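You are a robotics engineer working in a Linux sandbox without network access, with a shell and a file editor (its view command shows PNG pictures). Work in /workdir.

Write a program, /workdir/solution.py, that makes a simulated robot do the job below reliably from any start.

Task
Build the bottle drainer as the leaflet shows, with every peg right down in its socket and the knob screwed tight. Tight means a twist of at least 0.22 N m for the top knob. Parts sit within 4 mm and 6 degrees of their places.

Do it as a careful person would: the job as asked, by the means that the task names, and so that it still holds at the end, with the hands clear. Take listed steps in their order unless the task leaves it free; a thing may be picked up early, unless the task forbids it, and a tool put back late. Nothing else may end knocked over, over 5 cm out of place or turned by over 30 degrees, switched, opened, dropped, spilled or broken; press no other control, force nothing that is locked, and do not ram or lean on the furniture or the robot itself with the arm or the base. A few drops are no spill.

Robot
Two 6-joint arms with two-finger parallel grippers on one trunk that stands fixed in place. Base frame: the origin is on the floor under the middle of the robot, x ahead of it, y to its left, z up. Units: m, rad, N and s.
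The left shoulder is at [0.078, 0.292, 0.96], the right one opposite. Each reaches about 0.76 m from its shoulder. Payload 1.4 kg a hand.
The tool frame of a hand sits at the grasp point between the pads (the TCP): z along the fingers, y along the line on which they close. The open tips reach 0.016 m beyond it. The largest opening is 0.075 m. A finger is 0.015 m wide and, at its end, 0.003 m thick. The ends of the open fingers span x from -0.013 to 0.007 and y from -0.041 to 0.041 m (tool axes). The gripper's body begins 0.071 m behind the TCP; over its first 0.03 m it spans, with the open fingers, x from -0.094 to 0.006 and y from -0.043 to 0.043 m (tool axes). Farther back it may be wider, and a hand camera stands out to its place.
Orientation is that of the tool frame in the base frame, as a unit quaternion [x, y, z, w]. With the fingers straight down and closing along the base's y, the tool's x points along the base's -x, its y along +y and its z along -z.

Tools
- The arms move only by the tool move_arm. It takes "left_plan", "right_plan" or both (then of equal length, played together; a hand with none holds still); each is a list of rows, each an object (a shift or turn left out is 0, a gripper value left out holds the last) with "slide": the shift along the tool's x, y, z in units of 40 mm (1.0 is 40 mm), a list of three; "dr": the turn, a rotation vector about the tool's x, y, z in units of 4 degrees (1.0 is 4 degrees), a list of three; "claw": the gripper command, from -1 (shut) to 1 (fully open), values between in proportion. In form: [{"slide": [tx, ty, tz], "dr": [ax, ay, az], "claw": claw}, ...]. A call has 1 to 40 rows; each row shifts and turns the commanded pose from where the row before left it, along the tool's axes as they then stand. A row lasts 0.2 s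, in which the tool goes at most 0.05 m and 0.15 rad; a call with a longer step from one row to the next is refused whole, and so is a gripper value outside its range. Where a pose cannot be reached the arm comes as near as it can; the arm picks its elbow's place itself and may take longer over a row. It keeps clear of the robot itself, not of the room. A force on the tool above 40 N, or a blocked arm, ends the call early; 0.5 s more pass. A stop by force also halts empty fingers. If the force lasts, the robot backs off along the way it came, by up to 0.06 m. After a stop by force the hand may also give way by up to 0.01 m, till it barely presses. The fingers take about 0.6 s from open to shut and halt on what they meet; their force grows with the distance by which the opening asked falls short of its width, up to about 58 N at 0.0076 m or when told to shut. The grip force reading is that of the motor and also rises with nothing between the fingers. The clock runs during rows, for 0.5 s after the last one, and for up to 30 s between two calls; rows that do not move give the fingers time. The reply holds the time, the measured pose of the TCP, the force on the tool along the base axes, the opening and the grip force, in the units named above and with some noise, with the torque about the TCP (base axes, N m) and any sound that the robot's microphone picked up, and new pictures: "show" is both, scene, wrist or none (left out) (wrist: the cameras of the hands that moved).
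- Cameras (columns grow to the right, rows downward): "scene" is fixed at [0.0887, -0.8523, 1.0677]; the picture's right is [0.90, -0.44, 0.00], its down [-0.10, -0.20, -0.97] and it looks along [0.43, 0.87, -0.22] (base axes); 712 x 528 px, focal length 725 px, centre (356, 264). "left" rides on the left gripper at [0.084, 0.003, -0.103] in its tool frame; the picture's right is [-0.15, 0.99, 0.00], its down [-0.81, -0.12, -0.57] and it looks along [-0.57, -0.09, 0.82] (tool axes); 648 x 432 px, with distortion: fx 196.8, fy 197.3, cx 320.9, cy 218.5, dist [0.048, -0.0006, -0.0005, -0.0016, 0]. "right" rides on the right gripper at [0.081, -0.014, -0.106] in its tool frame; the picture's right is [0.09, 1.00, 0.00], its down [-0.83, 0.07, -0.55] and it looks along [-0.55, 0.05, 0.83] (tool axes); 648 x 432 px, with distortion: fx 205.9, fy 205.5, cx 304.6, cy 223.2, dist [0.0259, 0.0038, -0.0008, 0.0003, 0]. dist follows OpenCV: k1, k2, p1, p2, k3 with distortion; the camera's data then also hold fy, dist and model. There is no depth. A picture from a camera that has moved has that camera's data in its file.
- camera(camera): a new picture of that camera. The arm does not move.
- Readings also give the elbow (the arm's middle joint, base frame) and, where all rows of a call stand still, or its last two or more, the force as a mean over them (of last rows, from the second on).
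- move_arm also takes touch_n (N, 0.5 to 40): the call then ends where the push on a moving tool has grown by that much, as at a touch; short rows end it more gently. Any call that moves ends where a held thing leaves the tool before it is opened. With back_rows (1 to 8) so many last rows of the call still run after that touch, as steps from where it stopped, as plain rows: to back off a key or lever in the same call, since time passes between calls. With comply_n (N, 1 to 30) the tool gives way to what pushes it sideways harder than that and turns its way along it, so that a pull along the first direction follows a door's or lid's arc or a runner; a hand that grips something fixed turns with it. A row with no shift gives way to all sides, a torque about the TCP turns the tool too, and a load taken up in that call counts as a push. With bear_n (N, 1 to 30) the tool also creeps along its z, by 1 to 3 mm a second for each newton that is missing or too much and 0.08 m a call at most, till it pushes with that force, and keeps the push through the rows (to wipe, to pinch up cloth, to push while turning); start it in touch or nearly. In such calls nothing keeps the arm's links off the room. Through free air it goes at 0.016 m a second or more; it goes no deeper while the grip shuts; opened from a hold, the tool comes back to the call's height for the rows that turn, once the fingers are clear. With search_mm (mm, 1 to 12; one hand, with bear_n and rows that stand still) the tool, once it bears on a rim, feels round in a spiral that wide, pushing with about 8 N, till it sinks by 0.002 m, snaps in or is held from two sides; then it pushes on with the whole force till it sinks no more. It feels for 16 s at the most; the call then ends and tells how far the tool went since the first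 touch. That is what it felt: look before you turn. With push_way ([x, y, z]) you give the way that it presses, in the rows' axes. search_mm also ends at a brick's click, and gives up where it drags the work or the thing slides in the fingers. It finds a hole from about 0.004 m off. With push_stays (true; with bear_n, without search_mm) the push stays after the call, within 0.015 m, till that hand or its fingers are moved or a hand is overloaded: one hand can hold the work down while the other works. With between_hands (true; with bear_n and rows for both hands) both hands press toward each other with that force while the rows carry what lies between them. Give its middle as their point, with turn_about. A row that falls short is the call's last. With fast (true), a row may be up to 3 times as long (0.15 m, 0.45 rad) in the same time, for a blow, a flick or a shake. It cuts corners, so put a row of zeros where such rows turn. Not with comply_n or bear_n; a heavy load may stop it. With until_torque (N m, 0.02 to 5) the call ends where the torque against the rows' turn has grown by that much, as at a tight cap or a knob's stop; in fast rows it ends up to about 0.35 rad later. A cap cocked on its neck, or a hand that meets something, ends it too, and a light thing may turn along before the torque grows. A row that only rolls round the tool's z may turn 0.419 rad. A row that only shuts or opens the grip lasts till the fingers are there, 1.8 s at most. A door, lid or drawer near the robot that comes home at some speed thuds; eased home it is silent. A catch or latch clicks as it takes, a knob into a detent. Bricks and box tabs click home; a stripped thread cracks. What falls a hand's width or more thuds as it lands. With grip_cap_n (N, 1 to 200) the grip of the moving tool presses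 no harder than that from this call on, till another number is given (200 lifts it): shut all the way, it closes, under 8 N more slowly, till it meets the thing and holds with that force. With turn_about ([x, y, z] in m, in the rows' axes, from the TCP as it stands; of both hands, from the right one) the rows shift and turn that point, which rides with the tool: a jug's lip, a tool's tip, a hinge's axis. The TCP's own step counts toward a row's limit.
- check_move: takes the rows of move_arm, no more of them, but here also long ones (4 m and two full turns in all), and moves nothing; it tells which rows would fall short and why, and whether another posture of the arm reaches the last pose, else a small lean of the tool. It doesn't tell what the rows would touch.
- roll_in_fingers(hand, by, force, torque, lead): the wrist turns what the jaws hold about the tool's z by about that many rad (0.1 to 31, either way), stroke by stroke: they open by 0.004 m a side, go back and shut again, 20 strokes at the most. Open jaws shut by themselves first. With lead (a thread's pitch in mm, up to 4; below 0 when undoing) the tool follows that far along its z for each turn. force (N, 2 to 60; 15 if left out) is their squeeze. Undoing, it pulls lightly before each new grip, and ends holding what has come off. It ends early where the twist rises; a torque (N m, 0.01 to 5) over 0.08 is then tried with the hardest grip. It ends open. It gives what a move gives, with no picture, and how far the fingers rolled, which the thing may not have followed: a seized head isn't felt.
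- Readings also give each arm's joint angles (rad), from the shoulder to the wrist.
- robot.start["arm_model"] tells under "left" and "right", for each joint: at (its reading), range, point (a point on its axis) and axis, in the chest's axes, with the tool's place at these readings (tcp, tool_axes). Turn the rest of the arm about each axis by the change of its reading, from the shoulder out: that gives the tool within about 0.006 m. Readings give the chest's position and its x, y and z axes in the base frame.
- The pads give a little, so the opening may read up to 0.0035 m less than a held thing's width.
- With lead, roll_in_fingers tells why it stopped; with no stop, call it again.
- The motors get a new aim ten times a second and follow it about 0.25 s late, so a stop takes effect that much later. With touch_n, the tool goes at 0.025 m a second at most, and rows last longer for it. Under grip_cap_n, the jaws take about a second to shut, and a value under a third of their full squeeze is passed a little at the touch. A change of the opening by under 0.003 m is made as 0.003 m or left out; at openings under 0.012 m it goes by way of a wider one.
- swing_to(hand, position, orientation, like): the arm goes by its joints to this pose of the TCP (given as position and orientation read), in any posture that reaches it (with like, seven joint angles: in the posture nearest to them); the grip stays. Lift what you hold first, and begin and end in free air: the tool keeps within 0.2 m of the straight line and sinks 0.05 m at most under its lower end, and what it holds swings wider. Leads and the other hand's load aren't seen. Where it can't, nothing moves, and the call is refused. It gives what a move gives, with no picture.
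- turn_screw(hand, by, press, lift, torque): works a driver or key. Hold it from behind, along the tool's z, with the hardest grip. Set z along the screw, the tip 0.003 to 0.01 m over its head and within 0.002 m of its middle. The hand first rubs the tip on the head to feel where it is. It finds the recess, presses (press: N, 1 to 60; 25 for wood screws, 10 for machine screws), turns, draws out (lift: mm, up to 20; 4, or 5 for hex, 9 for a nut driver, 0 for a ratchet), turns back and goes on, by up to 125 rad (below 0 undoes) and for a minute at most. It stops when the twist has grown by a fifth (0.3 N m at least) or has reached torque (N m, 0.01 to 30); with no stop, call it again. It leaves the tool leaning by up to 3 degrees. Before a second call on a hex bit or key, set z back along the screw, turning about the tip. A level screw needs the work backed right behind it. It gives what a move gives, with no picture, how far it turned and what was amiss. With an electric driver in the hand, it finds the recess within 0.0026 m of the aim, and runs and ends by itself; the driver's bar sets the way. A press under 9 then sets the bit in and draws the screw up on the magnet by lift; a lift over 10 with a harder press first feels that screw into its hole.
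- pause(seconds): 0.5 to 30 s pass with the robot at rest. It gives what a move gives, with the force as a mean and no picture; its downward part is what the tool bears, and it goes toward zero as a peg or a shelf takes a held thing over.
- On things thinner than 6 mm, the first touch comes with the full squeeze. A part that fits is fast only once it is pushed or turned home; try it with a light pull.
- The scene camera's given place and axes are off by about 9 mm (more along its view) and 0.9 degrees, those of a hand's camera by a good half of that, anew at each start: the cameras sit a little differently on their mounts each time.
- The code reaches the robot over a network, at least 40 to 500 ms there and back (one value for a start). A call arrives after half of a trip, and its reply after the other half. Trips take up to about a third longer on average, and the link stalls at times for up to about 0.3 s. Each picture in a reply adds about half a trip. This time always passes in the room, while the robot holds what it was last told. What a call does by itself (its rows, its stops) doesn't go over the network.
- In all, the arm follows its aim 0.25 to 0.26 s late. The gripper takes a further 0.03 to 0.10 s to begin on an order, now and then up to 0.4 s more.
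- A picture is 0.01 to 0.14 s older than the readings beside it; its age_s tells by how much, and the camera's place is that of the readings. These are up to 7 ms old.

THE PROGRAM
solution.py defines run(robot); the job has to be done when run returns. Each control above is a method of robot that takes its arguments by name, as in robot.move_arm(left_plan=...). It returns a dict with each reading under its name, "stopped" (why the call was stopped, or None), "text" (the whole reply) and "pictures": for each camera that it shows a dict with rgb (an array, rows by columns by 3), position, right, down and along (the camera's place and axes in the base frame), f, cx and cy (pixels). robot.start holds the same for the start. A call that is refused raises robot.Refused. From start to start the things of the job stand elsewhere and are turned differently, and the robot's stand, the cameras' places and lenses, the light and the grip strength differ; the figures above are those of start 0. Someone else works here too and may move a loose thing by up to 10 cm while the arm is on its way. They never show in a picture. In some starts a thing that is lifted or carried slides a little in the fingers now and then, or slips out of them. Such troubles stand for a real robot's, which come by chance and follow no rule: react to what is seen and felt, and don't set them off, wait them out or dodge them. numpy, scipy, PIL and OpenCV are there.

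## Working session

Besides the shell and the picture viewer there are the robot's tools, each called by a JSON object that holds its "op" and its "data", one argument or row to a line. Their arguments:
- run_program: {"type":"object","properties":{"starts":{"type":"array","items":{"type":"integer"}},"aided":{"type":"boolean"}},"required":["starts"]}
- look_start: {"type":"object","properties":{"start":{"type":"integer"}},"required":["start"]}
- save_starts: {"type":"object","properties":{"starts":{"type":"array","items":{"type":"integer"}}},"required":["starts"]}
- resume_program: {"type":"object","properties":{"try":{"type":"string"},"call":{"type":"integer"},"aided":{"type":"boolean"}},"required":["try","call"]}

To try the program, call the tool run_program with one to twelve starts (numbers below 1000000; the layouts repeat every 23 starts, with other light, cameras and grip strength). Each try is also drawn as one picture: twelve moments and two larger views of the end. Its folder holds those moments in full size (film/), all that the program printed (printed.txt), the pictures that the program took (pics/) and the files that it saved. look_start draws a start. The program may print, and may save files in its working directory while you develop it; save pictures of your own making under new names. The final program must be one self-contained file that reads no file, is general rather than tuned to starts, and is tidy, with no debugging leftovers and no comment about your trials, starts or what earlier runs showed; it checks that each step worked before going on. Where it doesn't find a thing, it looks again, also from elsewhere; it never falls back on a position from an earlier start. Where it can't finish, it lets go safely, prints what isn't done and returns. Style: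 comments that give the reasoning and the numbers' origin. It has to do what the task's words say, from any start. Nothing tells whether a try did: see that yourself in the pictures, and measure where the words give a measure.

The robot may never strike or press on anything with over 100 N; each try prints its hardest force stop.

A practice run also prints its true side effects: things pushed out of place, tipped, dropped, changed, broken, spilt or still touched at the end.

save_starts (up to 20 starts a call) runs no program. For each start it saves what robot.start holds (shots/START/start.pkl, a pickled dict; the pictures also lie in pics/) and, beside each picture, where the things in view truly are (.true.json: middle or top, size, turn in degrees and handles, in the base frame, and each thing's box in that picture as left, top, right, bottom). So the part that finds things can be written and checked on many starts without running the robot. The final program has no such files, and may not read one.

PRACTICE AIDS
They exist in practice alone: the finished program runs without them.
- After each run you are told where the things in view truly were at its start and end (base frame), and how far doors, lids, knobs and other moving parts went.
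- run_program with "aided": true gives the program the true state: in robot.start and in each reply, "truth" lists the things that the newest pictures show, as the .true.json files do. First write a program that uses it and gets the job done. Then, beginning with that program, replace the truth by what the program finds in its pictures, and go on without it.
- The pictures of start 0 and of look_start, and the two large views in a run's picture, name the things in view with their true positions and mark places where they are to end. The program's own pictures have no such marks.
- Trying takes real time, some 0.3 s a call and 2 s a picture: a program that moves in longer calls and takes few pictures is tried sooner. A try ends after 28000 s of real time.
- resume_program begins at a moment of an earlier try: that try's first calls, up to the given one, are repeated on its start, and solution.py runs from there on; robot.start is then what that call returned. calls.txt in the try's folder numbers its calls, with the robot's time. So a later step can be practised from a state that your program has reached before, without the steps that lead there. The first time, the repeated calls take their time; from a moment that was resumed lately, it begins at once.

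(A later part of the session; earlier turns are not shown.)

```bash
cd /workdir; cat src/85_handle.py
```

```text
# ---------------------------------------------------------------- taking and fitting parts

WAYS = np.arange(30, 390, 15) * DEG     # the ways round a part; every fourth has the pads on a hexagon's flats

# How each part is taken: the height of the grasp point, its width there, its weight in N, and the
# least, best and greatest pitch of the hand against its axis. A pitched hand lets the post pass
# the gripper's body and gives the camera a view from the side.
Grip = collections.namedtuple('Grip', 'height width weight pitches')
GRIPS = {'peg': Grip(99 * MM, 13 * MM, 0.15, (10, 20, 70)),
         'spacer': Grip(45 * MM, 32 * MM, 0.3, (30, 45, 65)),
         'knob': Grip(24 * MM, 33.4 * MM, 0.3, (15, 35, 70)),
         'dish': Grip(178 * MM, 16 * MM, 0.0, (25, 40, 70)),
         **{name: Grip(48 * MM, 28 * MM, 1.8, (30, 50, 65)) for name in MOUTHS}}
SLACK = 15 * MM         # how much wider than a part the fingers open
ABOVE = 45 * MM         # from this far above its grasp the hand comes straight down
ASIDE = mm(0, 0, 0, -2, 2)      # by try: later ones probe along the line of sight, where pictures tell least
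LIFTS = np.array([shift(z * EZ) for z in (0, ABOVE / 2, ABOVE)])


class Seat:
    """Where a part belongs: its pose on the parent, and how far above that it first meets the parent."""

    def __init__(self, name, parent, local, entry):
        self.name, self.parent, self.local, self.entry = name, parent, local, entry
        self.period = 4 if name in MOUTHS else 1        # of the ways round, every so many fit
        self.sweep = 5 if name == 'knob' and entry else 0       # and by so many it is then turned in
        self.rest = entry * (name == 'knob')            # how proud it still is when it is let go
        self.part, self.checked, self.repairs = None, False, 0

    @property
    def allowed(self):
        """How proud its part may look.

        4 mm are allowed, and the pictures tell it to about 1 mm. A peg is easily pushed once more,
        so it is judged strictly at first.
        """
        return self.rest + mm(1.8, 2.8, 3.6)[min(2, self.repairs + (self.name != 'peg'))]

    def pose(self, level):
        """The part's pose at this height above where it first meets the parent."""
        return rigid(self.parent.pose() @ self.local @ shift(self.entry * EZ)) @ shift(level * EZ)

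    @property
    def depth(self):
        return self.entry * norm(self.parent.pose()[:3, 0])

    def offset(self, thing):
        """Where a part's foot is, seen from where it first meets the parent."""
        return apply(inv(self.pose(0)), thing.pose()[:3, 3])

    def way(self, thing):
        return heading(inv(self.pose(0)) @ thing.pose())

    def hand(self, thing, level, way=None):
        """The pose of the hand that has its part at this level, turned this way round or as it is."""
        return self.pose(level) @ turn((self.way(thing) if way is None else way) * EZ) @ inv(thing.in_parent())

    def put(self, thing, way, proud):
        """Takes a part to be in this seat. A peg can lean in a rack's wide hole, or while it isn't deep."""
        self.part, self.checked = thing, False
        thing.put(self.parent, self.local @ pose(rot(way * EZ), proud * EZ), np.zeros(6))
        lean = 3 if self.parent.name == 'rack' else 0.7 + 0.15 * proud / MM * (thing.name == 'peg')
        sigma = spread(0.3, 4 if self.entry else 0.15, lean, 2.5 * (thing.name in MOUTHS))
        thing.belief.loosen(thing.at, adjoint(pose(self.local[:3, :3])) * sigma)

    def receive(self, thing):
        way = self.way(thing)
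        self.put(thing, way - wrap(way, 60 * DEG), self.rest)

    @property
    def proud(self):
        """How far its part is from being right down."""
        return self.offset(self.part)[2] + self.depth

    def push(self, force):
        T = self.pose(0)
        return wrench(-force * T[:3, 2], T[:3, 3])

    def costs(self, space, grips):
        """For each grip (the hand's pose on the part), turned in 24 steps, how hard it is to fit the part."""
        levels = np.array([self.pose(z) for z in (0, 30 * MM, -min(self.depth, 42 * MM))])
        cost = space.cost(levels @ hinge(2, WAYS - WAYS[0])[:, None] @ grips[:, None, None])
        return np.max([np.roll(cost, k, 1) for k in range(self.sweep + 1)], axis=0)


Option = collections.namedtuple('Option', 'cost arm thing grip seat')


class Fitter(Crew):
    """Takes parts and fits them to their seats."""

    def __init__(self, robot):
        super().__init__(robot)
        self.tries = 0      # how often the held part has been offered to a seat
        self.over = None    # the seat that it last left or was brought to

    def opening(self, name):
        return GRIPS[name].width * self.table.scale + SLACK

    def grips(self, thing):
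        """The hand's poses on a part, by kind and by way round, and what speaks against each."""
        height, width, _, (least, best, most) = GRIPS[thing.name]
        if thing.lying:
            # The fingers' corners, 15 mm beyond the TCP and 7 mm beside it, stay 3 mm above the ground.
            pitch, deep = np.r_[-70:-20:10, 40:120:10][:, None], width / 2 * self.table.scale - 3 * MM
            short = 15 * MM - (deep - 7 * MM * np.abs(np.cos(pitch * DEG))) / np.abs(np.sin(pitch * DEG))
            against = 2.0 * (pitch < 0)     # the camera would see the part end on
        else:
            # Holding a broad part with only the fingers' ends gains some reach.
            pitch, short = np.array(list(itertools.product(
                range(least, most + 1, 5), mm(0, 9, 14) if width > 20 * MM else (0,)))).T[..., None]
            against = ((pitch - best) / 30) ** 2 + (short / (10 * MM)) ** 4
        poses = shift(height * self.table.scale * EZ) @ slant(WAYS, pitch * DEG)
        poses[..., 3] -= short[..., None] * poses[..., 2]
        askew = {'dish': (0, np.inf, np.inf, np.inf), **dict.fromkeys(MOUTHS, (0, 0.7, np.inf, 0.7))}
        return poses, against + np.resize(askew.get(thing.name, 0), len(WAYS))

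    def taking(self, arm, thing, ignore=()):
        """How hard each grip is to reach on a thing where it is."""
        grips, against = self.grips(thing)
        space = Space(self.scene, arm, self.opening(thing.name), [thing, *ignore], alone=True)
        return against + space.cost(LIFTS @ rigid(thing.pose()) @ grips[:, :, None])

    def options(self, things, seats, ignore=()):
        """For each seat, the easiest way to bring one of these things to it."""
        grips, best = self.grips(things[0])[0], {}
        for arm in self.arms:
            taking = np.array([self.taking(arm, thing, ignore) for thing in things])
            space = Space(self.scene, arm, self.opening(things[0].name), [*things, *ignore], alone=True)
            for seat in seats if np.isfinite(taking.min()) else ():
                fitting = seat.costs(space, grips[:, 0]).reshape(len(grips), -1, seat.period).min(1)
                cost = taking + np.tile(fitting, len(WAYS) // seat.period) + 0.3 * self.parked(arm)
                k, i, j = np.unravel_index(cost.argmin(), cost.shape)
                if seat not in best or cost.min() < best[seat].cost:
                    best[seat] = Option(cost.min(), arm, things[k], grips[i, j], seat)
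        return [best.get(seat, Option(np.inf, None, None, None, seat)) for seat in seats]

    def grasp(self, arm, thing, grip, way_in=EZ):
        """Comes down on a thing, guided by the hand's camera, and shuts the fingers on it."""
        def hand_at(lift):
            return shift(lift * way_in) @ rigid(thing.pose()) @ grip

        self.park(self.other(arm))
        self.go(arm, arm.hand.solve(hand_at(ABOVE)), self.opening(thing.name))
        self.confirm(arm, thing, hand_at)
        arm.way_out = arm.hand.pose()
        arm.slide(hand_at(0), free=True)
        self.close_in(arm, thing, hand_at)

    def confirm(self, arm, thing, hand_at):
        planned = hand_at(0)
        view = self.look(arm)
        there = self.scene.located(thing) and self.scene.shows(view, thing, 0.3) is not False
        moved = norm((hand_at(0) - planned)[:3, 3]) > 10 * MM or norm(rotvec(hand_at(0) @ inv(planned))) > 0.2
        if not there and not moved and (thing.lying or thing.parent in self.scene.racks and not thing.parent.lost):
            thing.fall()
        if moved or not there:
            raise Trouble(f'the {thing.name} is not where it was')

    def close_in(self, arm, thing, hand_at):
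        """Shuts the fingers once a picture shows them to stand right."""
        for _ in range(5):
            self.confirm(arm, thing, hand_at)
            log(1, '   at grasp', ((inv(hand_at(0)) @ arm.hand.pose())[:3, 3] * 1e3).round(1))
            if norm((hand_at(0) - arm.hand.pose())[:3, 3]) < 3.5 * MM:
                if thing.lying:     # down to the ground, to have as much as can be between the pads
                    arm.slide(hand_at(-4 * MM), 2 * MM)
                return self.shut(arm, thing)
            arm.slide(hand_at(12 * MM), free=True)
            arm.slide(hand_at(0), free=True)
        raise Trouble(f'the hand does not settle on the {thing.name}')

    def shut(self, arm, thing):
        arm.jaws(0)
        log(1, '   shut', arm.hand.gap, round(GRIPS[thing.name].width * self.table.scale, 4))
        if not self.holds(arm, thing):
            raise Trouble(f'the fingers missed the {thing.name}')

    def holds(self, arm, thing):
        # The pads give by up to 3.5 mm, and a hub is 4 mm wider over its corners.
        return abs(arm.hand.gap - GRIPS[thing.name].width * self.table.scale) < 5 * MM

    def take(self, arm, thing, grip, way_in=EZ):
        self.grasp(arm, thing, grip, way_in)
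        root = self.scene.root(thing)
        self.tries, self.over = int(thing.lying), Seat(thing.name, thing.parent, thing.in_parent(), 0)
        thing.pass_to(arm.hand)
        # Shutting fingers bring a part to their middle and set its axis along their pads.
        T, point = thing.local, GRIPS[thing.name].height * self.table.scale * EZ
        R = swing(T[:3, 2], T[:3, 2] * [1, 0, 1]) @ T[:3, :3]
        if thing.name in MOUTHS:
            R = R @ rot(wrap(np.arctan2(R[1, 1], R[1, 0]), 60 * DEG) * EZ)
        thing.local = pose(R, apply(T, point) * [1, 0, 1] - R @ point)
        self.doubt(thing, GRIPPED)
        if root is not thing:
            root.loosen(spread(2, 0, 0, 2))
        arm.bear(GRIPS[thing.name].weight * self.table.scale ** 3)

    def lift(self, arm, thing, height=ABOVE):
        arm.way_out = shift(height * EZ) @ arm.hand.pose()
        self.back_off(arm)
        self.watch(arm, thing)

    def doubt(self, thing, sigma):
        """Allows for a held part having moved between the pads; a hub can also roll from flats to corners."""
        thing.loosen(sigma, pivot=np.zeros(3))
        if thing.name in MOUTHS:
            self.scene.belief.loosen(thing.at, 5 * sigma[3] * np.r_[0, 0, 0, thing.in_parent()[:3, 2]][:, None])

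    def watch(self, arm, thing, over=None):
        """Looks how a part sits in the fingers, and at whatever else is in view."""
        if not self.holds(arm, thing):
            raise Trouble(f'the {thing.name} slipped out of the fingers')
        self.doubt(thing, 0.3 * GRIPPED * [1, 1, 1, 1, 2.5 if thing.name == 'peg' and self.tries < 2 else 1, 1])
        view, was = arm.view(), thing.in_parent()
        if over in (self.scene.green, self.scene.red) and self.tries < 2:
            self.scene.find_tip(view, thing)
        before = self.scene.belief.save()
        self.look(arm, view)
        if thing.name in MOUTHS or self.tries < 2:
            self.scene.second_try(view, before, [thing], lambda: self.doubt(thing, SLID))
        # Only a hub has edges enough for one camera to tell how it has slid.
        change = thing.in_parent() @ inv(was)
        slid = thing.name not in MOUTHS and (norm(change[:3, 3]) > 2.5 * MM or norm(rotvec(change)) > 4 * DEG)
        if self.tries < 2 and (slid or self.scene.shows(view, thing, 0.3) is False):
            thing.put(arm.hand, was, GRIPPED, pivot=np.zeros(3))
            self.tries = 1
            raise Trouble(f'the {thing.name} may have slid in the fingers')

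    def cross_check(self, arm, thing):
        """Shows a held part to the other hand's camera, midway between the arms.

        Its own hand's camera lies in the plane in which it slides and pivots, and so hardly sees how.
        """
        other, was = self.other(arm), thing.in_parent()
        x, z, pitch = np.array(list(itertools.product((0.3, 0.36, 0.42), (0.92, 1.0, 1.08, 1.16), (20, 35, 50)))).T
        poses = slant(arm.side * 50 * DEG, pitch * DEG)
        poses[:, :3, 3] = np.c_[x, 0 * x, z]
        self.park(other)
        cost = Space(self.scene, arm).cost(poses[:, None], 29 * MM) + 3 * z
        self.go(arm, arm.hand.solve(poses[cost.argmin()]))
        self.go(other, Space(self.scene, other).viewpoint(other.camera, thing.middle, 0.22, 25 * DEG))

        def pivoted(angle_):
            thing.put(arm.hand, turn(angle_ * EY) @ was, np.zeros(6))
            self.doubt(thing, SLID)

        self.doubt(thing, SLID)
        fit = self.scene.likeliest(self.look(other), thing, np.arange(-30, 31, 10) * DEG, pivoted, 15)
        log(1, '   crossed', round(fit.score, 2), round(fit.seen.sum()), ((thing.in_parent() @ inv(was))[:3, 3] * 1e3).round(1), (rotvec(thing.in_parent() @ inv(was)) / DEG).round(1))
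        if fit.score < enough(thing):
            thing.put(arm.hand, was, GRIPPED, pivot=np.zeros(3))
        self.look(arm)

    def enter(self, arm, thing, seat):
        """Brings a held part over its seat, lines it up by eye and leads it in.

        The arm comes to rest a millimetre or two off, by chance. So the part goes down in small steps:
        the first ones teach the arm its lag, and each of the last is another chance at a light force.
        """
        def hand_at(level, twist=0.0):
            return seat.hand(thing, level, way + twist) @ shift(aside)

        def sinks(level, twist=0.0):
            arm.slide(hand_at(level, twist), 2.5 * MM)
            log(1, '   in', (seat.offset(thing) * 1e3).round(1), (rotvec(inv(seat.pose(0) @ turn(way * EZ)) @ rigid(thing.pose())) / DEG).round(1), arm.force)
            return seat.offset(thing)[2] < level + 4.5 * MM and norm(seat.offset(thing)[:2]) < 6 * MM

        space = Space(self.scene, arm, self.opening(thing.name), [thing], alone=True)
        cost = seat.costs(space, inv(thing.in_parent())[None])[0, ::seat.period]
        way, aside = WAYS[cost.argmin() * seat.period] - WAYS[0], ASIDE[self.tries % len(ASIDE)] * EX
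        self.over = seat
        self.park(self.other(arm))
        self.go(arm, arm.hand.solve(hand_at(30 * MM)))
        self.watch(arm, thing)
        log(1, '   at 30', (seat.offset(thing) * 1e3).round(1))
        arm.way_out = hand_at(30 * MM)
        arm.slide(hand_at(10 * MM), 4 * MM, free=True)
        self.watch(arm, thing, seat.parent)
        log(1, '   at 10', (seat.offset(thing) * 1e3).round(1))
        for level in mm(7, 4.5, 2.5, 1.5, 1):
            arm.slide(hand_at(level), 2.5 * MM, free=level > 2 * MM)
            log(1, '   near', (seat.offset(thing) * 1e3).round(1))
            if level < 3 * MM and norm(seat.offset(thing)[:2]) < 1.3 * MM + norm(aside):
                break
        if seat.entry > 10 * MM and not [sinks(level) for level in mm(-2.5, -4, -5.5, -8)][-1]:
            self.scene.root(seat.parent).loosen(spread(1, 0, 0, 1))
            raise Trouble(f'the {thing.name} did not go in')
        if thing.name in MOUTHS and seat.entry:
            taper = (HEX_TOP - POST) * self.table.scale
            for twist in (0, 0, 4, -4, 8, -8, 13, -13, 19, -19):
                if sinks(taper - 10 * MM, twist * DEG):
                    return
                sinks(taper + 10 * MM)
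                self.watch(arm, thing)
            raise Trouble(f'the {thing.name} does not pass onto the hexagon')

    def press_home(self, arm, thing, seat):
        """Pushes a peg in, harder and harder, till it is down."""
        # Aiming 3 mm ahead adds up to 8 N; from about 30 N on the peg slides between the pads.
        force, way = 4, seat.way(thing)
        while force < 26:
            before = seat.offset(thing)[2]
            arm.slide(seat.hand(thing, before - 3 * MM, way), MM, wrenches=seat.push(force))
            *aside, level = seat.offset(thing)
            log(1, '   push', force, (seat.offset(thing) * 1e3).round(1), round(seat.depth * 1e3, 1), (arm.force @ seat.pose(0)[:3, :3]).round(1))
            if np.hypot(*aside) > 12 * MM or force < 15 and level < -seat.depth - 8 * MM:
                raise Trouble('the peg has missed its socket')
            # Under a hard push, the arm's give makes the peg seem up to 4 mm deeper than it is.
            if force >= 10 and before - MM < level < -seat.depth or force >= 19 and level < -seat.depth - 4 * MM:
                return
            force += 3 * (level > before - 5 * MM)

    def lower(self, arm, thing, seat):
        """Leads a part down the post as far as the open hand has room."""
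        poses = np.array([seat.hand(thing, -z) for z in np.linspace(min(30 * MM, seat.depth), seat.depth, 50)])
        q, space = arm.hand.solve(poses), Space(self.scene, arm, self.opening(thing.name), [thing])
        barred = (arm.hand.leeway(q) < 0.03) | ~(space.clearance(np.nan_to_num(q)) > 4 * MM)
        arm.slide(poses[max(0, np.argmax(np.r_[barred, True]) - 1)])
        log(1, '   lowered', (seat.offset(thing) * 1e3).round(1), round(seat.depth * 1e3, 1), arm.force)

    def release(self, arm, thing, seat):
        """Lets a part go in its seat, looks how it has settled, and draws the hand off it."""
        arm.way_out = shift(max(ABOVE, -20 * MM - seat.offset(thing)[2]) * seat.pose(0)[:3, 2]) @ arm.hand.pose()
        arm.bear(0)
        seat.receive(thing)
        arm.jaws(self.opening(thing.name))
        self.scene.root(thing).loosen(spread(1.5, 0, 0, 1.5))
        view = self.look(arm)
        compare(self)
        seat.checked = not seat.entry or self.gauge(view, seat) < seat.allowed
        self.back_off(arm)

    def gauge(self, view, seat):
        """How far a view shows a part to be from right down; inf if it isn't there, NaN if the view can't tell."""
        thing, before = seat.part, self.scene.save()
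        way = seat.way(thing)
        # A peg's sides fit at any depth, and only its end tells, so each depth is tried.
        for deepest in sorted({SOCKET, max(SOCKET, seat.entry)}):
            fit = self.scene.likeliest(view, thing, np.arange(0, deepest, 5 * MM), lambda z: seat.put(thing, way, z), 8)
            doubt = np.sqrt(np.trace(self.scene.belief.P[thing.at, thing.at][:3, :3]))
            log(1, '   proud', round(seat.proud * 1e3, 1), round(fit.score, 2), round(fit.seen.sum()), round(doubt * 1e3, 1))
            if fit.score > (0.47 if thing.name == 'peg' else 0.33) and doubt < 1.5 * MM:
                return seat.proud
        self.scene.restore(before)
        # Where there is no such part, chance gives up to a quarter of its edges.
        return np.inf if fit.seen.sum() > 15 and fit.score < 0.3 else np.nan
```

```bash
cd /workdir; cat src/80_job.py src/70_arm.py
```

```text
# ---------------------------------------------------------------- looking about

class Crew:
    """Both arms and what their cameras have shown."""

    # Views that together cover an arm's half of the table: x, y, the hand's pitch and its turn aside.
    SURVEY = (0.42, 0.42, 10, 0), (0.62, 0.46, 20, -30), (0.68, 0.2, 50, 25), (0.6, 0.04, 20, 0), (0.42, 0.12, 15, -25)

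    def __init__(self, robot):
        self.scene = Scene()
        self.table, self.dish = self.scene.table, self.scene.dish
        self.arms = [Arm(robot, self.scene.belief, name, side) for name, side in (('left', -1), ('right', 1))]
        self.scene.cameras = [arm.camera for arm in self.arms]

    def other(self, arm):
        return self.arms[arm is self.arms[0]]

    def nearest(self, point):
        return sorted(self.arms, key=lambda arm: norm(point - shoulder(arm.side)))

    @staticmethod
    def rest(arm):
        """The posture in which an arm waits: drawn in, high, and turned away from the work."""
        return arm.hand.solve(shift((0.27, -0.47 * arm.side, 1.03)) @ slant(-0.7 * arm.side, 25 * DEG))

    def parked(self, arm):
        return norm((self.rest(arm) - arm.hand.q) * LEVER) < 0.04

    def park(self, arm):
        if not self.parked(arm):
            arm.play(Space(self.scene, arm).route(self.rest(arm)), free=True)

    def go(self, arm, q, opening=None):
        space = Space(self.scene, arm, None if opening is None else max(opening, arm.opening))
        arm.play(space.route(q), opening=opening, free=True)

    @staticmethod
    def back_off(arm):
        """Leaves a tight place by the way noted for it, as far as the arm reaches."""
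        goal, arm.way_out = arm.way_out, None
        for short in () if goal is None else (0, 0.2, 0.4, 0.6, 0.8):
            with contextlib.suppress(NoWay):
                return arm.slide(shift(short * (arm.hand.pose() - goal)[:3, 3]) @ goal, free=True)

    def look(self, arm, view=None):
        view = view or arm.view()
        T0 = arm.hand.pose()  # dev
        self.scene.update(view)
        trace(self, arm, view, T0)
        return view

    def look_at(self, arm, point, distance, pitch, aside=0.0):
        self.park(self.other(arm))
        self.go(arm, Space(self.scene, arm).viewpoint(arm.camera, np.array(point), distance, pitch, aside))
        return self.look(arm)

    def wake(self):
        """Lifts both hands above the post's height."""
        for arm in self.arms:
            arm.relax()
            x, y, z = arm.hand.pose()[:3, 3]
            bearing = arm.side * arm.hand.q[0]
            up = arm.hand.solve(shift((x, y, max(z, 1.02))) @ slant(bearing, np.arange(10, 70, 10) * DEG))
            arm.play(np.linspace(arm.hand.q, up[np.argmax(arm.hand.leeway(up) > 0.1)], 7), opening=OPEN)

    def survey(self):
        """Looks over the whole table from above. This also measures the errors of arms and cameras."""
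        taken = []
        for arm in self.arms:
            self.park(self.other(arm))
            for x, y, pitch, aside in self.SURVEY:
                point, space = np.array([x, -arm.side * y, self.table.height]), Space(self.scene, arm)
                self.go(arm, space.viewpoint(arm.camera, point, 0.36, pitch * DEG, arm.side * aside * DEG))
                taken.append((arm.view(), [(a.hand.motors, a.hand.drive) for a in self.arms]))
        self.study(taken)

    def study(self, taken):
        """Finds the things in the survey's pictures.

        A picture that is fitted from a poor guess can mislead the next ones. So they are gone through
        in several orders, each time twice, and the result that agrees best with all of them is kept.
        """
        def go_through(pictures):
            for view, postures in pictures:
                for arm, posture in zip(self.arms, postures):
                    arm.hand.moved(*posture)
                scene.update(view)
            return sum(hits - 0.35 * seen for view, _ in pictures for hits, seen, _ in view.report.values())

        scene, trials = self.scene, []
        for camera in scene.cameras:
            camera.calibrate([view for view, _ in taken if view.camera is camera])
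        blank, prior = scene.save(), scene.belief.P.copy()
        for first in (2, 4, 7, 9):
            scene.restore(blank)
            for _ in range(2):
                scene.belief.P = prior.copy()
                for thing in scene.standing():
                    thing.parent = None
                go_through(taken[first:] + taken[:first])
            trials.append((go_through(taken), scene.save()))
        log(1, '   study', [round(t[0]) for t in trials])
        DBG['trials'] = trials  # dev
        scene.restore(max(trials, key=lambda trial: trial[0])[1])

    def seek(self, things, views=None):
        """Looks for any one of these things: where it was last, then over the whole table from three angles."""
        def found():
            return any(scene.located(t) for t in things)

        scene, thing, ratings = self.scene, things[0], []
        if found():
            return
        if thing.name in RODS and thing.parent is self.table:
            thing.fall()
        place = thing.pose()[:3, 3] if thing.base else thing.fell_at
        last = [] if place is None else [(*place[:2], *how) for how in ((25, 0), (25, 45), (25, -45), (0, 0))]
        table = [(x, side * y, pitch + raised, turned - side * aside)
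                 for raised, turned in ((0, 0), (15, 45), (15, -45))
                 for side in (1, -1) for x, y, pitch, aside in self.SURVEY]
        for x, y, pitch, aside in (last + table)[:views]:
            point = np.array([x, y, self.table.height])
            with contextlib.suppress(NoWay):
                view = self.look_at(self.nearest(point)[0], point, 0.33, pitch * DEG, aside * DEG)
                if thing.name in RODS and not thing.parent:
                    ratings.append(scene.ridges(view))
                    if len(ratings) > 2:
                        scene.find_fallen(view, thing, ratings[-5:], point)
            if found():
                return
        raise Trouble(f"the {thing.name} can't be found")

    def find_key(self):
        """Finds which way the post's hexagon faces, from its edges in a close view."""
        for thing in [self.dish, *self.scene.racks]:
            self.seek([thing])
        self.scene.surveyed = True
        point = apply(self.dish.pose(), 0.13 * EZ)
        view = self.look_at(self.nearest(point)[0], point, 0.14, 45 * DEG)
        if not self.scene.shows(view, self.dish):
            raise Trouble('the dish is not where it was')
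        self.dish.shape = KEYED_DISH
        self.scene.likeliest(view, self.dish, np.arange(0, 60, 10) * DEG, lambda yaw: self.dish.face(yaw, 10 * DEG), 0)
# ---------------------------------------------------------------- driving an arm

class Trouble(Exception):
    """A step went otherwise than planned."""


class NoWay(Trouble):
    """A move was not begun, since there is no room or reach for it."""


def wrench(force, point, torque=(0, 0, 0)):
    """A force through a point, and a torque, as force and moment about the base's origin."""
    return np.r_[force, np.cross(point, force) + torque]


class Arm:
    """Leads a hand through true postures, making up for its errors, friction and softness.

    Each motor is a spring between its aim and its angle. So the aim has to lead by the friction,
    and by the give under any force that the hand is to exert; what it leads by beyond that tells
    the force that the hand meets.
    """

    # How far a moving motor trails its aim (rad), how much that grows for each N m of the arm's
    # weight, and how it scatters: all from the readings after many free moves.
    FRICTION = np.array([4.3, 3.7, 9.4, 10.2, 8.4, 6.5]) * 1e-3
    BEARING = np.array([0, 0.3, 0, 0, 0, 0])
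    SCATTER = np.array([1.1, 1.6, 1.8, 2.3, 1.2, 1.2]) * 1e-3
    # The commanded pose (m, rad) jitters from call to call, and slowly drifts from the sum of the rows.
    JITTER, DRIFT = np.repeat([[0.45, 1.9], [0.15, 0.25]], 3, axis=1) * 1e-3
    ROW = 0.044, 0.14       # m and rad: a little under what move_arm allows in a row

    def __init__(self, robot, belief, name, side):
        self.robot, self.name, self.side, self.hand = robot, name, side, Hand(belief, side)
        # What the aim has to make up for: friction, drift, the share of the arm's own weight that
        # each motor leaves unbalanced, and the weight in the hand.
        self.trim = Belief()
        self.friction = self.trim.add(0.15 * self.FRICTION, self.FRICTION)
        self.drift, self.balance, self.weight = map(self.trim.add, (3 * self.DRIFT, [0.018] * 6, [0]))
        self.aim, self.give, self.opening = self.motors(robot.start), np.zeros(6), OPEN
        self.read(robot.start)
        self.camera = Camera(self.hand, robot.start['pictures'][name])
        self.way_out = None     # the pose to which the hand can safely back off from a tight place

    def motors(self, reply):
        """The motors' angles; they come rounded to 0.1 degree, and the TCP's reading refines them."""
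        q = np.delete(reply[f'{self.name}_joint angles'], 2)
        F = frames(self.side, q)
        J = jacobian(self.side, F)[:3]
        return q + J.T @ np.linalg.solve(J @ J.T + 0.02 * np.eye(3), reply[f'{self.name}_position'] - F[6][:3, 3])

    def leads(self, q):
        """How far each motor trails its aim in a posture, for each unit of each part of the trim."""
        F = frames(self.side, q)
        J, torques = jacobian(self.side, F), weight_torques(self.side, F)
        return np.c_[np.diag(1 + self.BEARING * np.abs(torques)), damped_inverse(J),
                     np.diag(torques / STIFFNESS), J[2] / STIFFNESS]

    def read(self, reply):
        motors = self.motors(reply)
        self.trim.loosen(self.drift, np.diag(self.DRIFT))
        give = self.give + self.leads(motors)[:, self.weight] @ self.trim.x[self.weight]
        self.hand.moved(motors, np.tanh((self.aim - motors) / 0.002), STIFFNESS * give)
        self.hand.gap = max(0.0, reply[f'{self.name}_finger_gap'])
        self.force, self.torque = (np.array(reply[f'{self.name}_ft_{k}']) for k in ('force', 'torque'))

    def bear(self, weight):
        """Takes up a load of about this weight, or none."""
        self.trim.forget(self.weight)
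        self.trim.x[self.weight] = weight
        self.trim.loosen(self.weight, 0.3 * weight * np.eye(1))

    def relax(self):
        """Sets the aim to where the arm is; after a stop this also makes the aim known again."""
        self.aim, self.give = np.clip(self.hand.motors, LOW + 0.01, HIGH - 0.01), np.zeros(6)
        self.trim.forget(self.drift)
        self.trim.loosen(self.drift, np.diag(3 * self.DRIFT))
        T = fk(self.side, self.aim)
        try:
            self.read(self.robot.swing_to(hand=self.name, position=T[:3, 3].tolist(),
                                          orientation=Rotation.from_matrix(T[:3, :3]).as_quat().tolist(),
                                          like=np.insert(self.aim, 2, 0).tolist()))
        except self.robot.Refused as why:
            print(f'The {self.name} arm could not be set to its reading: {why}')

    def aims(self, path, wrenches):
        """The aims that take the hand through these postures while it exerts these wrenches."""
        at, ways, x = self.hand.q, None, self.trim.x
        for q, load in zip(path, np.broadcast_to(wrenches, (len(path), 6))):
            leads = self.leads(q)
            friction, weight = (leads[:, k] @ x[k] for k in (self.friction, self.weight))
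            drift = leads @ x - friction - weight
            if ways is None:
                ways = np.clip((self.aim - self.hand.motors - self.give - drift - weight) / friction, -1, 1)
            # A joint that hardly has to move keeps the lead that it has.
            at, ways = q, np.sign(q - at) + (ways - np.sign(q - at)) * np.exp(-np.abs(q - at) / 0.0015)
            self.give = load @ screws(self.side, frames(self.side, q)) / STIFFNESS
            ahead = ways * friction + weight + self.give
            sag = self.hand.flex(self.hand.motors_for(q, 1), STIFFNESS * (weight + self.give))
            motors = self.hand.motors_for(q - sag + Hand.PLAY * np.tanh(ahead / 0.002))
            yield np.clip(motors + ahead + drift, LOW - [0, 0, 0.1, 0, 0, 0] + 0.008, HIGH - 0.008)

    def rows(self, start, end):
        """The rows of move_arm from one aim to the next."""
        for n in itertools.count(1):
            T = fk(self.side, np.linspace(start, end, n + 1))
            steps = [(D[:3, 3], rotvec(D)) for D in inv(T[:-1]) @ T[1:]]
            if np.all(norm(np.array(steps)) < self.ROW):
                return [{'slide': (p / 0.04).tolist(), 'dr': (r / (4 * DEG)).tolist()} for p, r in steps]

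    def play(self, path, wrenches=np.zeros(6), opening=None, free=False):
        """Runs through true postures. A move in free air also shows how great the friction is now."""
        rows, motors = [], self.hand.motors
        for aim in self.aims(path, wrenches):
            rows += self.rows(self.aim, aim)
            self.aim = aim
        rows.append({'slide': [0, 0, 0]})
        if opening is not None:
            self.opening, rows[0]['claw'] = opening, float(2 * opening / OPEN - 1)
        for first in range(0, len(rows), 40):
            try:
                reply = self.robot.move_arm(**{f'{self.name}_plan': rows[first:first + 40]})
                self.read(reply)
                why = reply['stopped'] or 'out of reach' in reply['text'] and 'out of reach'
            except self.robot.Refused as refusal:
                why = f'refused: {refusal}'
            if why:
                self.relax()
                raise Trouble(f'the {self.name} arm stopped short ({why})')
        if free:
            moved = self.hand.motors - motors if len(path) < 4 else path[-1] - path[-4]
            self.learn(np.sign(moved) * (np.abs(moved) > 0.002) * (np.abs(self.hand.motors - motors) > 0.002))

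    def learn(self, ways):
        """Updates the trim after a free move that ended going these ways; a joint at rest tells little."""
        leads = self.leads(self.hand.motors)
        resting = (ways == 0) * 0.65 * (leads[:, self.friction] @ self.FRICTION)
        jitter = leads[:, self.drift] * self.JITTER
        leads[:, self.friction] *= ways
        log(3, 'LAG', self.side, *self.hand.motors.round(3), *ways, *((self.aim - self.hand.motors) * 1e3).round(1), self.hand.gap, *(leads @ self.trim.x * 1e3).round(1), *(self.trim.x[6:18] * 1e3).round(1), self.trim.x[-1].round(2))
        self.trim.measure(leads, self.aim - self.hand.motors,
                          np.diag(self.SCATTER ** 2 + resting ** 2) + jitter @ jitter.T)

    def follow(self, poses, **how):
        path = self.hand.solve(poses)
        if self.hand.leeway(path).min() < -0.03:
            raise NoWay(f"the way is beyond the {self.name} arm's reach")
        self.play(path, **how)

    def slide(self, T, step=6 * MM, **how):
        """Goes straight to a pose, about this far in each row."""
        start = self.hand.pose()
        move, spin = T[:3, 3] - start[:3, 3], rotvec(T @ inv(start))
        n = int(np.ceil((norm(move) + 0.1 * norm(spin)) / step + 1e-6))
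        self.follow(np.array([pose(rot(k * spin) @ start[:3, :3], start[:3, 3] + k * move)
                              for k in np.arange(1, n + 1) / n]), **how)

    def jaws(self, opening):
        """Opens or shuts the fingers. Any push is ended first, or the sprung arm would leap."""
        if self.give.any():
            self.play([self.hand.q] * 3)
        self.play([self.hand.q] * 3, opening=opening)

    def view(self):
        return View(self.robot.camera(camera=self.name)['pictures'][self.name], self.camera)
```

```bash
cd /workdir; cat src/60_scene.py
```

```text
# ---------------------------------------------------------------- finding and following things

WORK_REACH = 0.82       # no part farther than this from both shoulders can be taken
STANDING = spread(60, 0.15, 0.05, 12)       # on the table, anywhere near
IN_RACK = spread(0.3, 0.3, 0.5, 0)
SLID = np.r_[mm(4, 0.3, 4), np.array([1.5, 8, 1.5]) * DEG]      # between the pads, in the tool's axes
GRIPPED = np.r_[mm(0.5, 0.5, 0.3), np.array([0.6, 2, 0.6]) * DEG]


def colour_masks(view, grey):
    """Which pixels have which material's colour, judged against the grey of the table.

    Taking ratios to the table removes the camera's colour cast and the strength of the light.
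    """
    r, g, b = np.moveaxis(np.log((view.smooth + 10) / (grey + 10)), 2, 0)
    light, warm = (r + g + b) / 3, r - b
    plain = (np.abs(warm) < 0.3) & (np.abs(r - g) < 0.2) & (np.abs(b - g) < 0.25)
    wood = (warm > 0.22) & (r - g > 0.03) & (r - g < 0.6) & (g - b > 0.1)
    return {'red hub': r - g > 0.65, 'green hub': (g - r > 0.22) & (g - b > 0.12),
            'dish': plain & (light > 0.35), 'knob': plain & (light < -0.45),
            'rack': wood & (light > -1.0), 'peg': wood & (light > -0.4), 'spacer': wood & (light > -0.5),
            'table': plain & (np.abs(warm) < 0.18) & (light > -0.7) & (light < 0.3)}


def templates(thing):
    """The ways a thing may stand, each with points inside it and points on the table around it."""
    name, ring = thing.name, Shape.ring(12)
    if name == 'dish':
        return [(T, np.vstack([0.05 * ring, 0.095 * ring]) + 0.02 * EZ, 0.14 * ring + 0.02 * EZ)
                for T in hinge(2, heading(thing.local) + np.array([0, -20, 20] if thing.parent else [0]) * DEG)]
    if name == 'rack':
        top = np.array([mm(x, y, 28) for x in (0, -36, 36) for y in (0, -56, -28, 28, 56)])
        around = np.clip(ring * 0.12, mm(-62, -82, 0), mm(62, 82, 0)) + 0.014 * EZ
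        return [(T, apply(T, top), apply(T, around)) for T in hinge(2, np.arange(0, 360, 15) * DEG)]
    core = SHAPES[name].balls[:, :3]
    if name in MOUTHS:
        return [(T, apply(T, core), 0.07 * ring + 0.02 * EZ) for T in hinge(2, np.arange(0, 60, 15) * DEG)]
    core = np.vstack([core, *(p + 0.009 * ring[::3] for p in core)])
    return [(np.eye(4), core, 0.034 * ring + 0.015 * EZ)]


def enough(thing):
    """The share of its edges that a thing shows at the least; a hub's own faces differ little in shade."""
    return 0.34 if thing.name in MOUTHS else 0.47


class Scene:
    """The things of the job and where they are believed to be."""

    def __init__(self):
        self.belief = Belief()
        self.table = Table(self.belief)
        names = ['dish', 'green hub', 'red hub', 'spacer', 'knob'] + ['rack'] * 2 + ['peg'] * 12
        self.things = [Thing(self.table, name) for name in names]
        self.dish, self.green, self.red, self.spacer, self.knob = self.things[:5]
        self.racks, self.pegs = self.things[5:7], self.things[7:]
        for k, peg in enumerate(self.pegs):
            peg.put(self.racks[k // 6], RACK_HOLES[k % 6], IN_RACK)
        self.cameras, self.surveyed = [], False
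        x, y = np.mgrid[0.17:0.88:0.006, -0.72:0.72:0.006].reshape(2, -1)
        self.cells = np.c_[x, y, 0 * x][np.hypot(x - 0.06, np.abs(y) - 0.3) < WORK_REACH]

    def known(self):
        return [t for t in self.things if t.base]

    def standing(self):
        return [t for t in self.things if t.parent is self.table]

    def save(self):
        return self.belief.save(), [(t.parent, t.local, t.lost) for t in self.things]

    def restore(self, saved):
        self.belief.restore(saved[0])
        for thing, state in zip(self.things, saved[1]):
            thing.parent, thing.local, thing.lost = state

    def located(self, thing):
        return thing.base is not None and not self.root(thing).lost

    def group(self, thing):
        return [t for t in self.things if t.rides_on(thing)]

    def hiders(self, view):
        """All that can block a camera's view."""
        other = next(c for c in self.cameras if c is not view.camera)
        limbs = [Limb(other.hand, k, shape) for k, shape in [*LINKS.items(), (6, other.shape)]]
        return [view.camera.hand, other.hand, *limbs, *self.known()]

    def fit(self, view, things, span=35):
        return Fit(self.belief, view, things, self.hiders(view), span)

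    def in_view(self, view, things):
        if not things:
            return []
        return [t for t, seen in zip(things, Outline(view, things, self.hiders(view)).seen) if seen > 3]

    def follow(self, view):
        """Corrects the belief by a picture, and notes in the view how well each thing shows in it."""
        things, before = self.in_view(view, self.known()), self.belief.save()
        view.report, view.fitted = {}, []
        while things:
            fit = self.fit(view, things)
            view.report.update(zip(things, zip(fit.hits, fit.seen, fit.whole)))
            # What isn't where it should be must not pull the rest off.
            there = [t for t in things if self.support(view, t) > 0.3 and self.support(view, self.root(t)) > 0.33]
            if len(there) == len(things) and fit.score > 0.4:
                view.fitted = things
                return
            self.belief.restore(before)
            things = there if len(there) < len(things) else []

    def second_try(self, view, before, things, loosen):
        """Fits a view again from an earlier belief with more doubt; keeps that if these things fit much better."""
        def merit():
            hits, seen, _ = sum((view.report[t] for t in things if t in view.fitted), np.zeros(3))
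            return np.array([hits, hits / max(seen, 4)])

        first, notes, to_beat = self.belief.save(), (view.report, view.fitted), 1.08 * merit() + [3, 0]
        self.belief.restore(before)
        loosen()
        self.follow(view)
        log(1, '   second try', len(things), all(merit() > to_beat), merit(), to_beat)
        if all(merit() > to_beat):
            return True
        self.belief.restore(first)
        view.report, view.fitted = notes
        return False

    def likeliest(self, view, thing, choices, put, span):
        """Puts a thing in each of several ways, and keeps the one that fits the picture best."""
        before, trials = self.save(), []
        for choice in choices:
            put(choice)
            fit = self.fit(view, self.group(thing), span)
            trials.append((fit.hits.sum() - 0.3 * fit.seen.sum(), self.save(), fit))
            self.restore(before)
        log(1, '   likeliest', thing.name, [round(t[0]) for t in trials])
        _, after, fit = max(trials, key=lambda trial: trial[0])
        self.restore(after)
        return fit

    def find_tip(self, view, peg):
        """Finds how far a peg that is held over a hub has pivoted between the pads.

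        The edge of its tip is easily mistaken for the socket's, so this goes by where the wood's
        colour gives way to green, to red or to the dark of the hole.
        """
        pivots = np.arange(-14, 14, 0.4) * DEG
        T = inv(view.camera.pose()) @ peg.parent.pose() @ hinge(1, pivots) @ peg.in_parent()
        tips = np.c_[5 * MM * unit(inv(T)[:, :3, 3] * [1, 1, 0]), np.ones(len(T))]
        colour = np.log(sample(view.smooth, view.project((T @ tips[..., None])[:, :3, 0])) + 10)
        r, g, b = (colour - np.median(colour[:12], axis=0)).T
        wood = (r - g > -0.2) & (r - g < 0.35) & (r + g + b > -3)
        pivot = pivots[np.cumsum(wood - 0.5).argmax()]
        log(1, '   tip', round(pivot / DEG, 1))
        if abs(pivot) > 1.5 * DEG and pivot < pivots[-1]:
            peg.put(peg.parent, turn(pivot * EY) @ peg.in_parent(), GRIPPED, pivot=np.zeros(3))

    @staticmethod
    def root(thing):
        return Scene.root(thing.parent) if isinstance(thing.parent, Thing) else thing

    def tally(self, view, thing):
        return np.sum([view.report.get(t, (0, 0, 0)) for t in self.group(thing)], axis=0)

    def support(self, view, thing):
        """The share of a thing's expected edges, and of those of what it bears, that the view has."""
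        hits, seen, _ = self.tally(view, thing)
        return hits / max(seen, 4)

    def shows(self, view, thing, least=None):
        """True if the view shows the thing where it is believed to be, False if not, None if it can't tell."""
        _, seen, whole = self.tally(view, thing)
        if seen < 12 or seen < min(0.4 * whole, 80):
            return None
        return bool(self.support(view, thing) > (least or enough(thing)))

    def update(self, view):
        """Follows the known things in a picture and searches it for those that are missing."""
        standing = self.standing()
        for thing in standing:
            thing.loosen(spread(0.2, 0, 0, 0.1))       # so that an early error doesn't stay for good
        before = self.belief.save()
        self.follow(view)
        found, expected, _ = sum((self.tally(view, t) for t in standing), np.zeros(3))
        if found < 0.55 * expected:
            self.second_try(view, before, self.things, view.camera.hand.loosen)
        for thing in standing:
            if self.shows(view, thing) is not None:
                thing.lost = not self.shows(view, thing, 0.3)
        self.search(view, [t for t in self.things if not t.parent and t.name != 'peg'
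                           or t in standing and (t.lost or self.shows(view, t) is False)])

    def unexplained(self, view, skip):
        """Colour masks of the picture, and a mask of what no hand and no known thing covers."""
        to_camera = inv(view.camera.pose())
        px = np.mgrid[0:view.size[0]:3, 0:view.size[1]:3].T + 1.0
        rays = np.dstack([(px - view.centre) / view.f, np.ones(px.shape[:2])])
        solids = merge(h.shape.placed(to_camera @ h.pose(), 3 * MM) for h in self.hiders(view) if h not in skip)
        free = ~hidden(2 * rays.reshape(-1, 3), solids).reshape(px.shape[:2])
        free = cv2.resize(free.astype(np.uint8), tuple(view.size), interpolation=cv2.INTER_NEAREST) & view.valid
        cells = self.cells[::7]
        cells = cells[(np.abs(cells[:, 0] - 0.55) < 0.22) & (np.abs(cells[:, 1]) < 0.55)]
        px = view.project(apply(to_camera @ self.table.pose(), cells))
        px = px[sample(free, px) > 0]
        grey = np.median(sample(view.smooth, px) if len(px) > 20 else view.smooth.reshape(-1, 3), axis=0)
        return colour_masks(view, grey), free

    def candidates(self, view, name, masks, free, ways):
        """The poses at which the colours suggest such a thing: a few at each of the likeliest places."""
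        to_camera = inv(view.camera.pose()) @ self.table.pose()
        layers = (np.dstack([masks[name], masks['table'], free]) & free[..., None]).astype(np.float32)

        def share(cells, points):
            return sample(layers, view.project(apply(to_camera, cells[:, None] + points))).mean(1).T

        scores = np.zeros((len(ways), len(self.cells)))
        for score, (_, core, around) in zip(scores, ways):
            i = share(self.cells, core[::len(core) // 4])[0] > 0.35
            (inner, _, shown), (outer, table, open_) = share(self.cells[i], core), share(self.cells[i], around)
            score[i] = inner / np.maximum(shown, 0.7) - outer / np.maximum(open_, 0.3) - (table < 0.15)
        for _ in range(4):
            near = norm(self.cells - self.cells[scores.max(0).argmax()]) < norm(ways[0][2]).min()
            local = scores * near
            for k in np.argsort(-local.max(1))[:6]:
                if local[k].max() > max(0.4, local.max() - 0.25):
                    yield local[k].max(), shift(self.cells[local[k].argmax()]) @ ways[k][0]
            scores[:, near] = 0

    def find(self, view, thing, masks, free):
        """Searches a picture for a thing by its colour, and accepts it if its outline fits there too."""
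        group, before, best = self.group(thing), self.save(), None
        for colour, T in self.candidates(view, thing.name, masks, free, templates(thing)):
            thing.put(self.table, T, STANDING)
            fit = self.fit(view, group, span=12 if thing is self.dish else 8)
            merit = fit.score + 0.2 * colour
            shown = fit.seen.sum() > max(10, 0.65 * Outline(view, group, []).seen.sum(), 0.35 * fit.whole.sum())
            log(2, '   cand', thing.name, T[:2, 3], round(colour, 2), round(fit.score, 2), fit.seen.sum().round(), shown)
            if shown and fit.score > enough(thing) + 0.07 and (best is None or merit > best[0]):
                best = merit, self.save(), fit
            self.restore(before)
        if best:
            _, after, fit = best
            self.restore(after)
            thing.lost = False
            view.report.update(zip(group, zip(fit.hits, fit.seen, fit.whole)))
            log(1, '   found', thing.name, thing.pose()[:2, 3], round(fit.score, 2))
        return bool(best)

    def search(self, view, wanted):
        """Looks for these things in a picture, the large ones first."""
        wanted, masks = sorted(wanted, key=lambda t: list(SHAPES).index(t.name)), None
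        for thing in list(wanted):
            masks = masks or self.unexplained(view, [t for t in self.things if self.root(t) in wanted])
            if self.find(view, thing, *masks):
                wanted.remove(thing)
                masks = None

    def ridges(self, view):
        """A function that tells, for rows of points along rods, how far this view speaks for or against each.

        A wooden rod is a pale ridge whose colour differs in the same way from that on both its sides.
        """
        masks, free = self.unexplained(view, [self.dish, *self.racks])
        colour, to_camera = np.log(view.smooth + 10), inv(view.camera.pose())
        layers = np.dstack([masks['peg'] | masks['dish'], free]).astype(np.float32)

        def rate(points, radius):
            X = apply(to_camera, points)
            beside = (radius + 5 * MM) * unit(np.cross(X[:, :1], X[:, -1:]))
            px = view.project(X)
            a, b = (sample(colour, px) - sample(colour, view.project(X + way * beside)) for way in (-1, 1))
            pale, shown = np.moveaxis(sample(layers, px), 2, 0)
            return shown * (pale * np.maximum((a * b).sum(2), 0) / (norm(a) * norm(b) + 0.015) - 0.4)
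        return rate

    def find_fallen(self, view, thing, ratings, around):
        """Finds a rod that may lie or lean in any way: draws poses, and draws again around the best of them."""
        radius, length = RODS[thing.name] * self.table.scale
        stations = np.r_[-0.6, 0.6, np.linspace(-0.45, 0.45, 7)][:, None] * length
        weights = np.r_[-1, -1, np.ones(7)] / 5        # so that one clear view of it gives 1
        solids, n = merge(t.shape.placed(t.pose()) for t in self.known()), 10000
        best, floor = np.zeros((0, 2, 3)), self.table.height
        for _ in range(12):
            far, high, steep = DICE.uniform(size=(3, n, 1))
            middle = np.c_[around[:2] + 0.13 * far * DICE.normal(size=(n, 2)), floor + radius + 0.2 * high ** 6]
            fresh = np.stack([middle, DICE.normal(size=(n, 3)) * np.c_[np.ones((n, 2)), 5 * steep ** 5]], axis=1)
            near = np.repeat(best, 60, axis=0)
            near += DICE.normal(size=near.shape) * DICE.uniform(size=(len(near), 1, 1)) ** 2 * [[0.02], [0.25]]
            rods = np.vstack([best, near, fresh])
            rods[:, 1] = unit(rods[:, 1])
            points = rods[:, :1] + stations * rods[:, 1:]
            score = sum(rate(points, radius) for rate in ratings) @ weights
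            top = np.argsort(-score)[:3000]
            inner = points[top, 2:]
            room = np.minimum(gaps(np.pad(inner, ((0, 0), (0, 0), (0, 1))), solids, 0.02), inner[..., 2] - floor)
            top = top[room.min(1) > radius - 3 * MM][:150]
            best = rods[top]
        log(1, '   fallen', len(ratings), score[top[0]].round(2), best[0, 0], best[0, 1])
        if score[top[0]] < 1.9:
            return
        before, (middle, axis) = self.save(), best[0]
        axis = axis * np.sign(axis[2])
        R = rot(np.arctan2(axis[1], axis[0]) * EZ) @ rot(angle(EZ, axis) * EY)
        thing.put(self.table, pose(R, middle - axis * length / 2 - floor * EZ), spread(3, 3, 4, 4), middle - floor * EZ)
        fit = self.fit(view, [thing], 6)
        log(1, '   fallen fit', round(fit.score, 2), round(fit.seen.sum()), thing.middle, thing.pose()[:3, 2])
        if fit.score < 0.6 or fit.seen.sum() < 25:
            self.restore(before)
        elif norm((middle - self.dish.pose()[:3, 3])[:2]) < RIM * self.table.scale:
            thing.pass_to(self.dish)
```

```bash
cd /workdir; grep -n TROUBLE runs/032_start68/dbg.txt | cut -c1-220; cat dev/v.sh; cat dev/m.py; ls runs/032_start68 | head -50
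```

```text
2065:TROUBLE screw the knob tight the way is beyond the right arm's reach P 114 c 484 follow<tighten<<lambda><persist
2084:TROUBLE screw the knob tight the way is beyond the right arm's reach P 118 c 497 follow<tighten<<lambda><persist
2123:TROUBLE screw the knob tight the way is beyond the right arm's reach P 121 c 507 follow<tighten<<lambda><persist
2138:TROUBLE screw the knob tight the way is beyond the right arm's reach P 124 c 517 follow<tighten<<lambda><persist
2153:TROUBLE screw the knob tight the way is beyond the right arm's reach P 127 c 527 follow<tighten<<lambda><persist
2198:TROUBLE screw the knob tight the way is beyond the left arm's reach P 131 c 541 follow<tighten<<lambda><persist
2238:TROUBLE fit peg 1 in the red hub the peg is not where it was P 135 c 554 confirm<grasp<take<fetch<fill<persist
2463:TROUBLE fit peg 5 in the red hub the peg is not where it was P 164 c 701 confirm<close_in<grasp<take<fetch<fill<persist
2619:TROUBLE fit peg 5 in the red hub the fingers missed the peg P 172 c 723 shut<close_in<grasp<take<fetch<fill<persist
2730:TROUBLE fit peg 5 in the red hub the fingers missed the peg P 176 c 737 shut<close_in<grasp<take<fetch<fill<persist
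2760:TROUBLE fit peg 5 in the red hub the peg is not where it was P 177 c 741 confirm<grasp<take<fetch<fill<persist
2771:TROUBLE fit peg 5 in the red hub the fingers missed the peg P 179 c 746 shut<close_in<grasp<take<fetch<fill<persist
2784:TROUBLE fit peg 5 in the red hub the fingers missed the peg P 181 c 753 shut<close_in<grasp<take<fetch<fill<persist
2796:TROUBLE fit peg 5 in the red hub the fingers missed the peg P 183 c 760 shut<close_in<grasp<take<fetch<fill<persist
2809:TROUBLE fit peg 5 in the red hub the fingers missed the peg P 185 c 767 shut<close_in<grasp<take<fetch<fill<persist
2822:TROUBLE fit peg 5 in the red hub the fingers missed the peg P 187 c 774 shut<close_in<grasp<take<fetch<fill<persist
2834:TROUBLE fit peg 5 in the red hub the fingers missed the peg P 189 c 781 shut<close_in<grasp<take<fetch<fill<persist
2845:TROUBLE fit peg 5 in the red hub the fingers missed the peg P 191 c 788 shut<close_in<grasp<take<fetch<fill<persist
2857:TROUBLE fit peg 5 in the red hub the fingers missed the peg P 193 c 795 shut<close_in<grasp<take<fetch<fill<persist
#!/bin/bash
# v.sh run fromP toP [extra exclude]
sed -n "/^P$2 /,/^P$3 /p" /workdir/runs/${1/_/_start}/dbg.txt | grep -v -E "cand|LAG|option|key |fingers 0${4:+|$4}" | sed 's/ z 0\..*//; s/  */ /g; s/\[ /[/g; s/\. / /g; s/ \]/]/g' | cut -c1-${W:-150}
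# m.py run n n n ... [c] : montage of overlays (c: centre crop)
import sys,cv2,numpy as np,glob
run=glob.glob('/workdir/runs/'+sys.argv[1].replace('_','_start'))[0]
a=sys.argv[2:];crop='c' in a;ns=[]
for x in a:
    if '-' in x: ns+=range(int(x.split('-')[0]),int(x.split('-')[1])+1)
    elif x!='c': ns.append(int(x))
ims=[cv2.imread(f'{run}/o{n:03d}.jpg') for n in ns];ims=[i for i in ims if i is not None]
if crop: ims=[np.vstack([i[:32,:480],i[180:648,246:726]]) for i in ims];n=min(4,len(ims))
elif len(ims)>2: ims=[cv2.resize(i,(648,432),interpolation=cv2.INTER_AREA) for i in ims];n=3 if len(ims)!=4 else 2
else: n=len(ims)
while len(ims)%n: ims.append(ims[0]*0)
cv2.imwrite('/workdir/dev/a.jpg',np.vstack([np.hstack(ims[i:i+n]) for i in range(0,len(ims),n)]))
calls.pkl
calls.txt
dbg.txt
film
film.png
o001.jpg
o002.jpg
o003.jpg
o004.jpg
o005.jpg
o006.jpg
o007.jpg
o008.jpg
o009.jpg
o010.jpg
o011.jpg
o012.jpg
o013.jpg
o014.jpg
o015.jpg
o016.jpg
o017.jpg
o018.jpg
o019.jpg
o020.jpg
o021.jpg
o022.jpg
o023.jpg
o024.jpg
o025.jpg
o026.jpg
o027.jpg
o028.jpg
o029.jpg
o030.jpg
o031.jpg
o032.jpg
o033.jpg
o034.jpg
o035.jpg
o036.jpg
o037.jpg
o038.jpg
o039.jpg
o040.jpg
o041.jpg
o042.jpg
o043.jpg
o044.jpg
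o045.jpg
```

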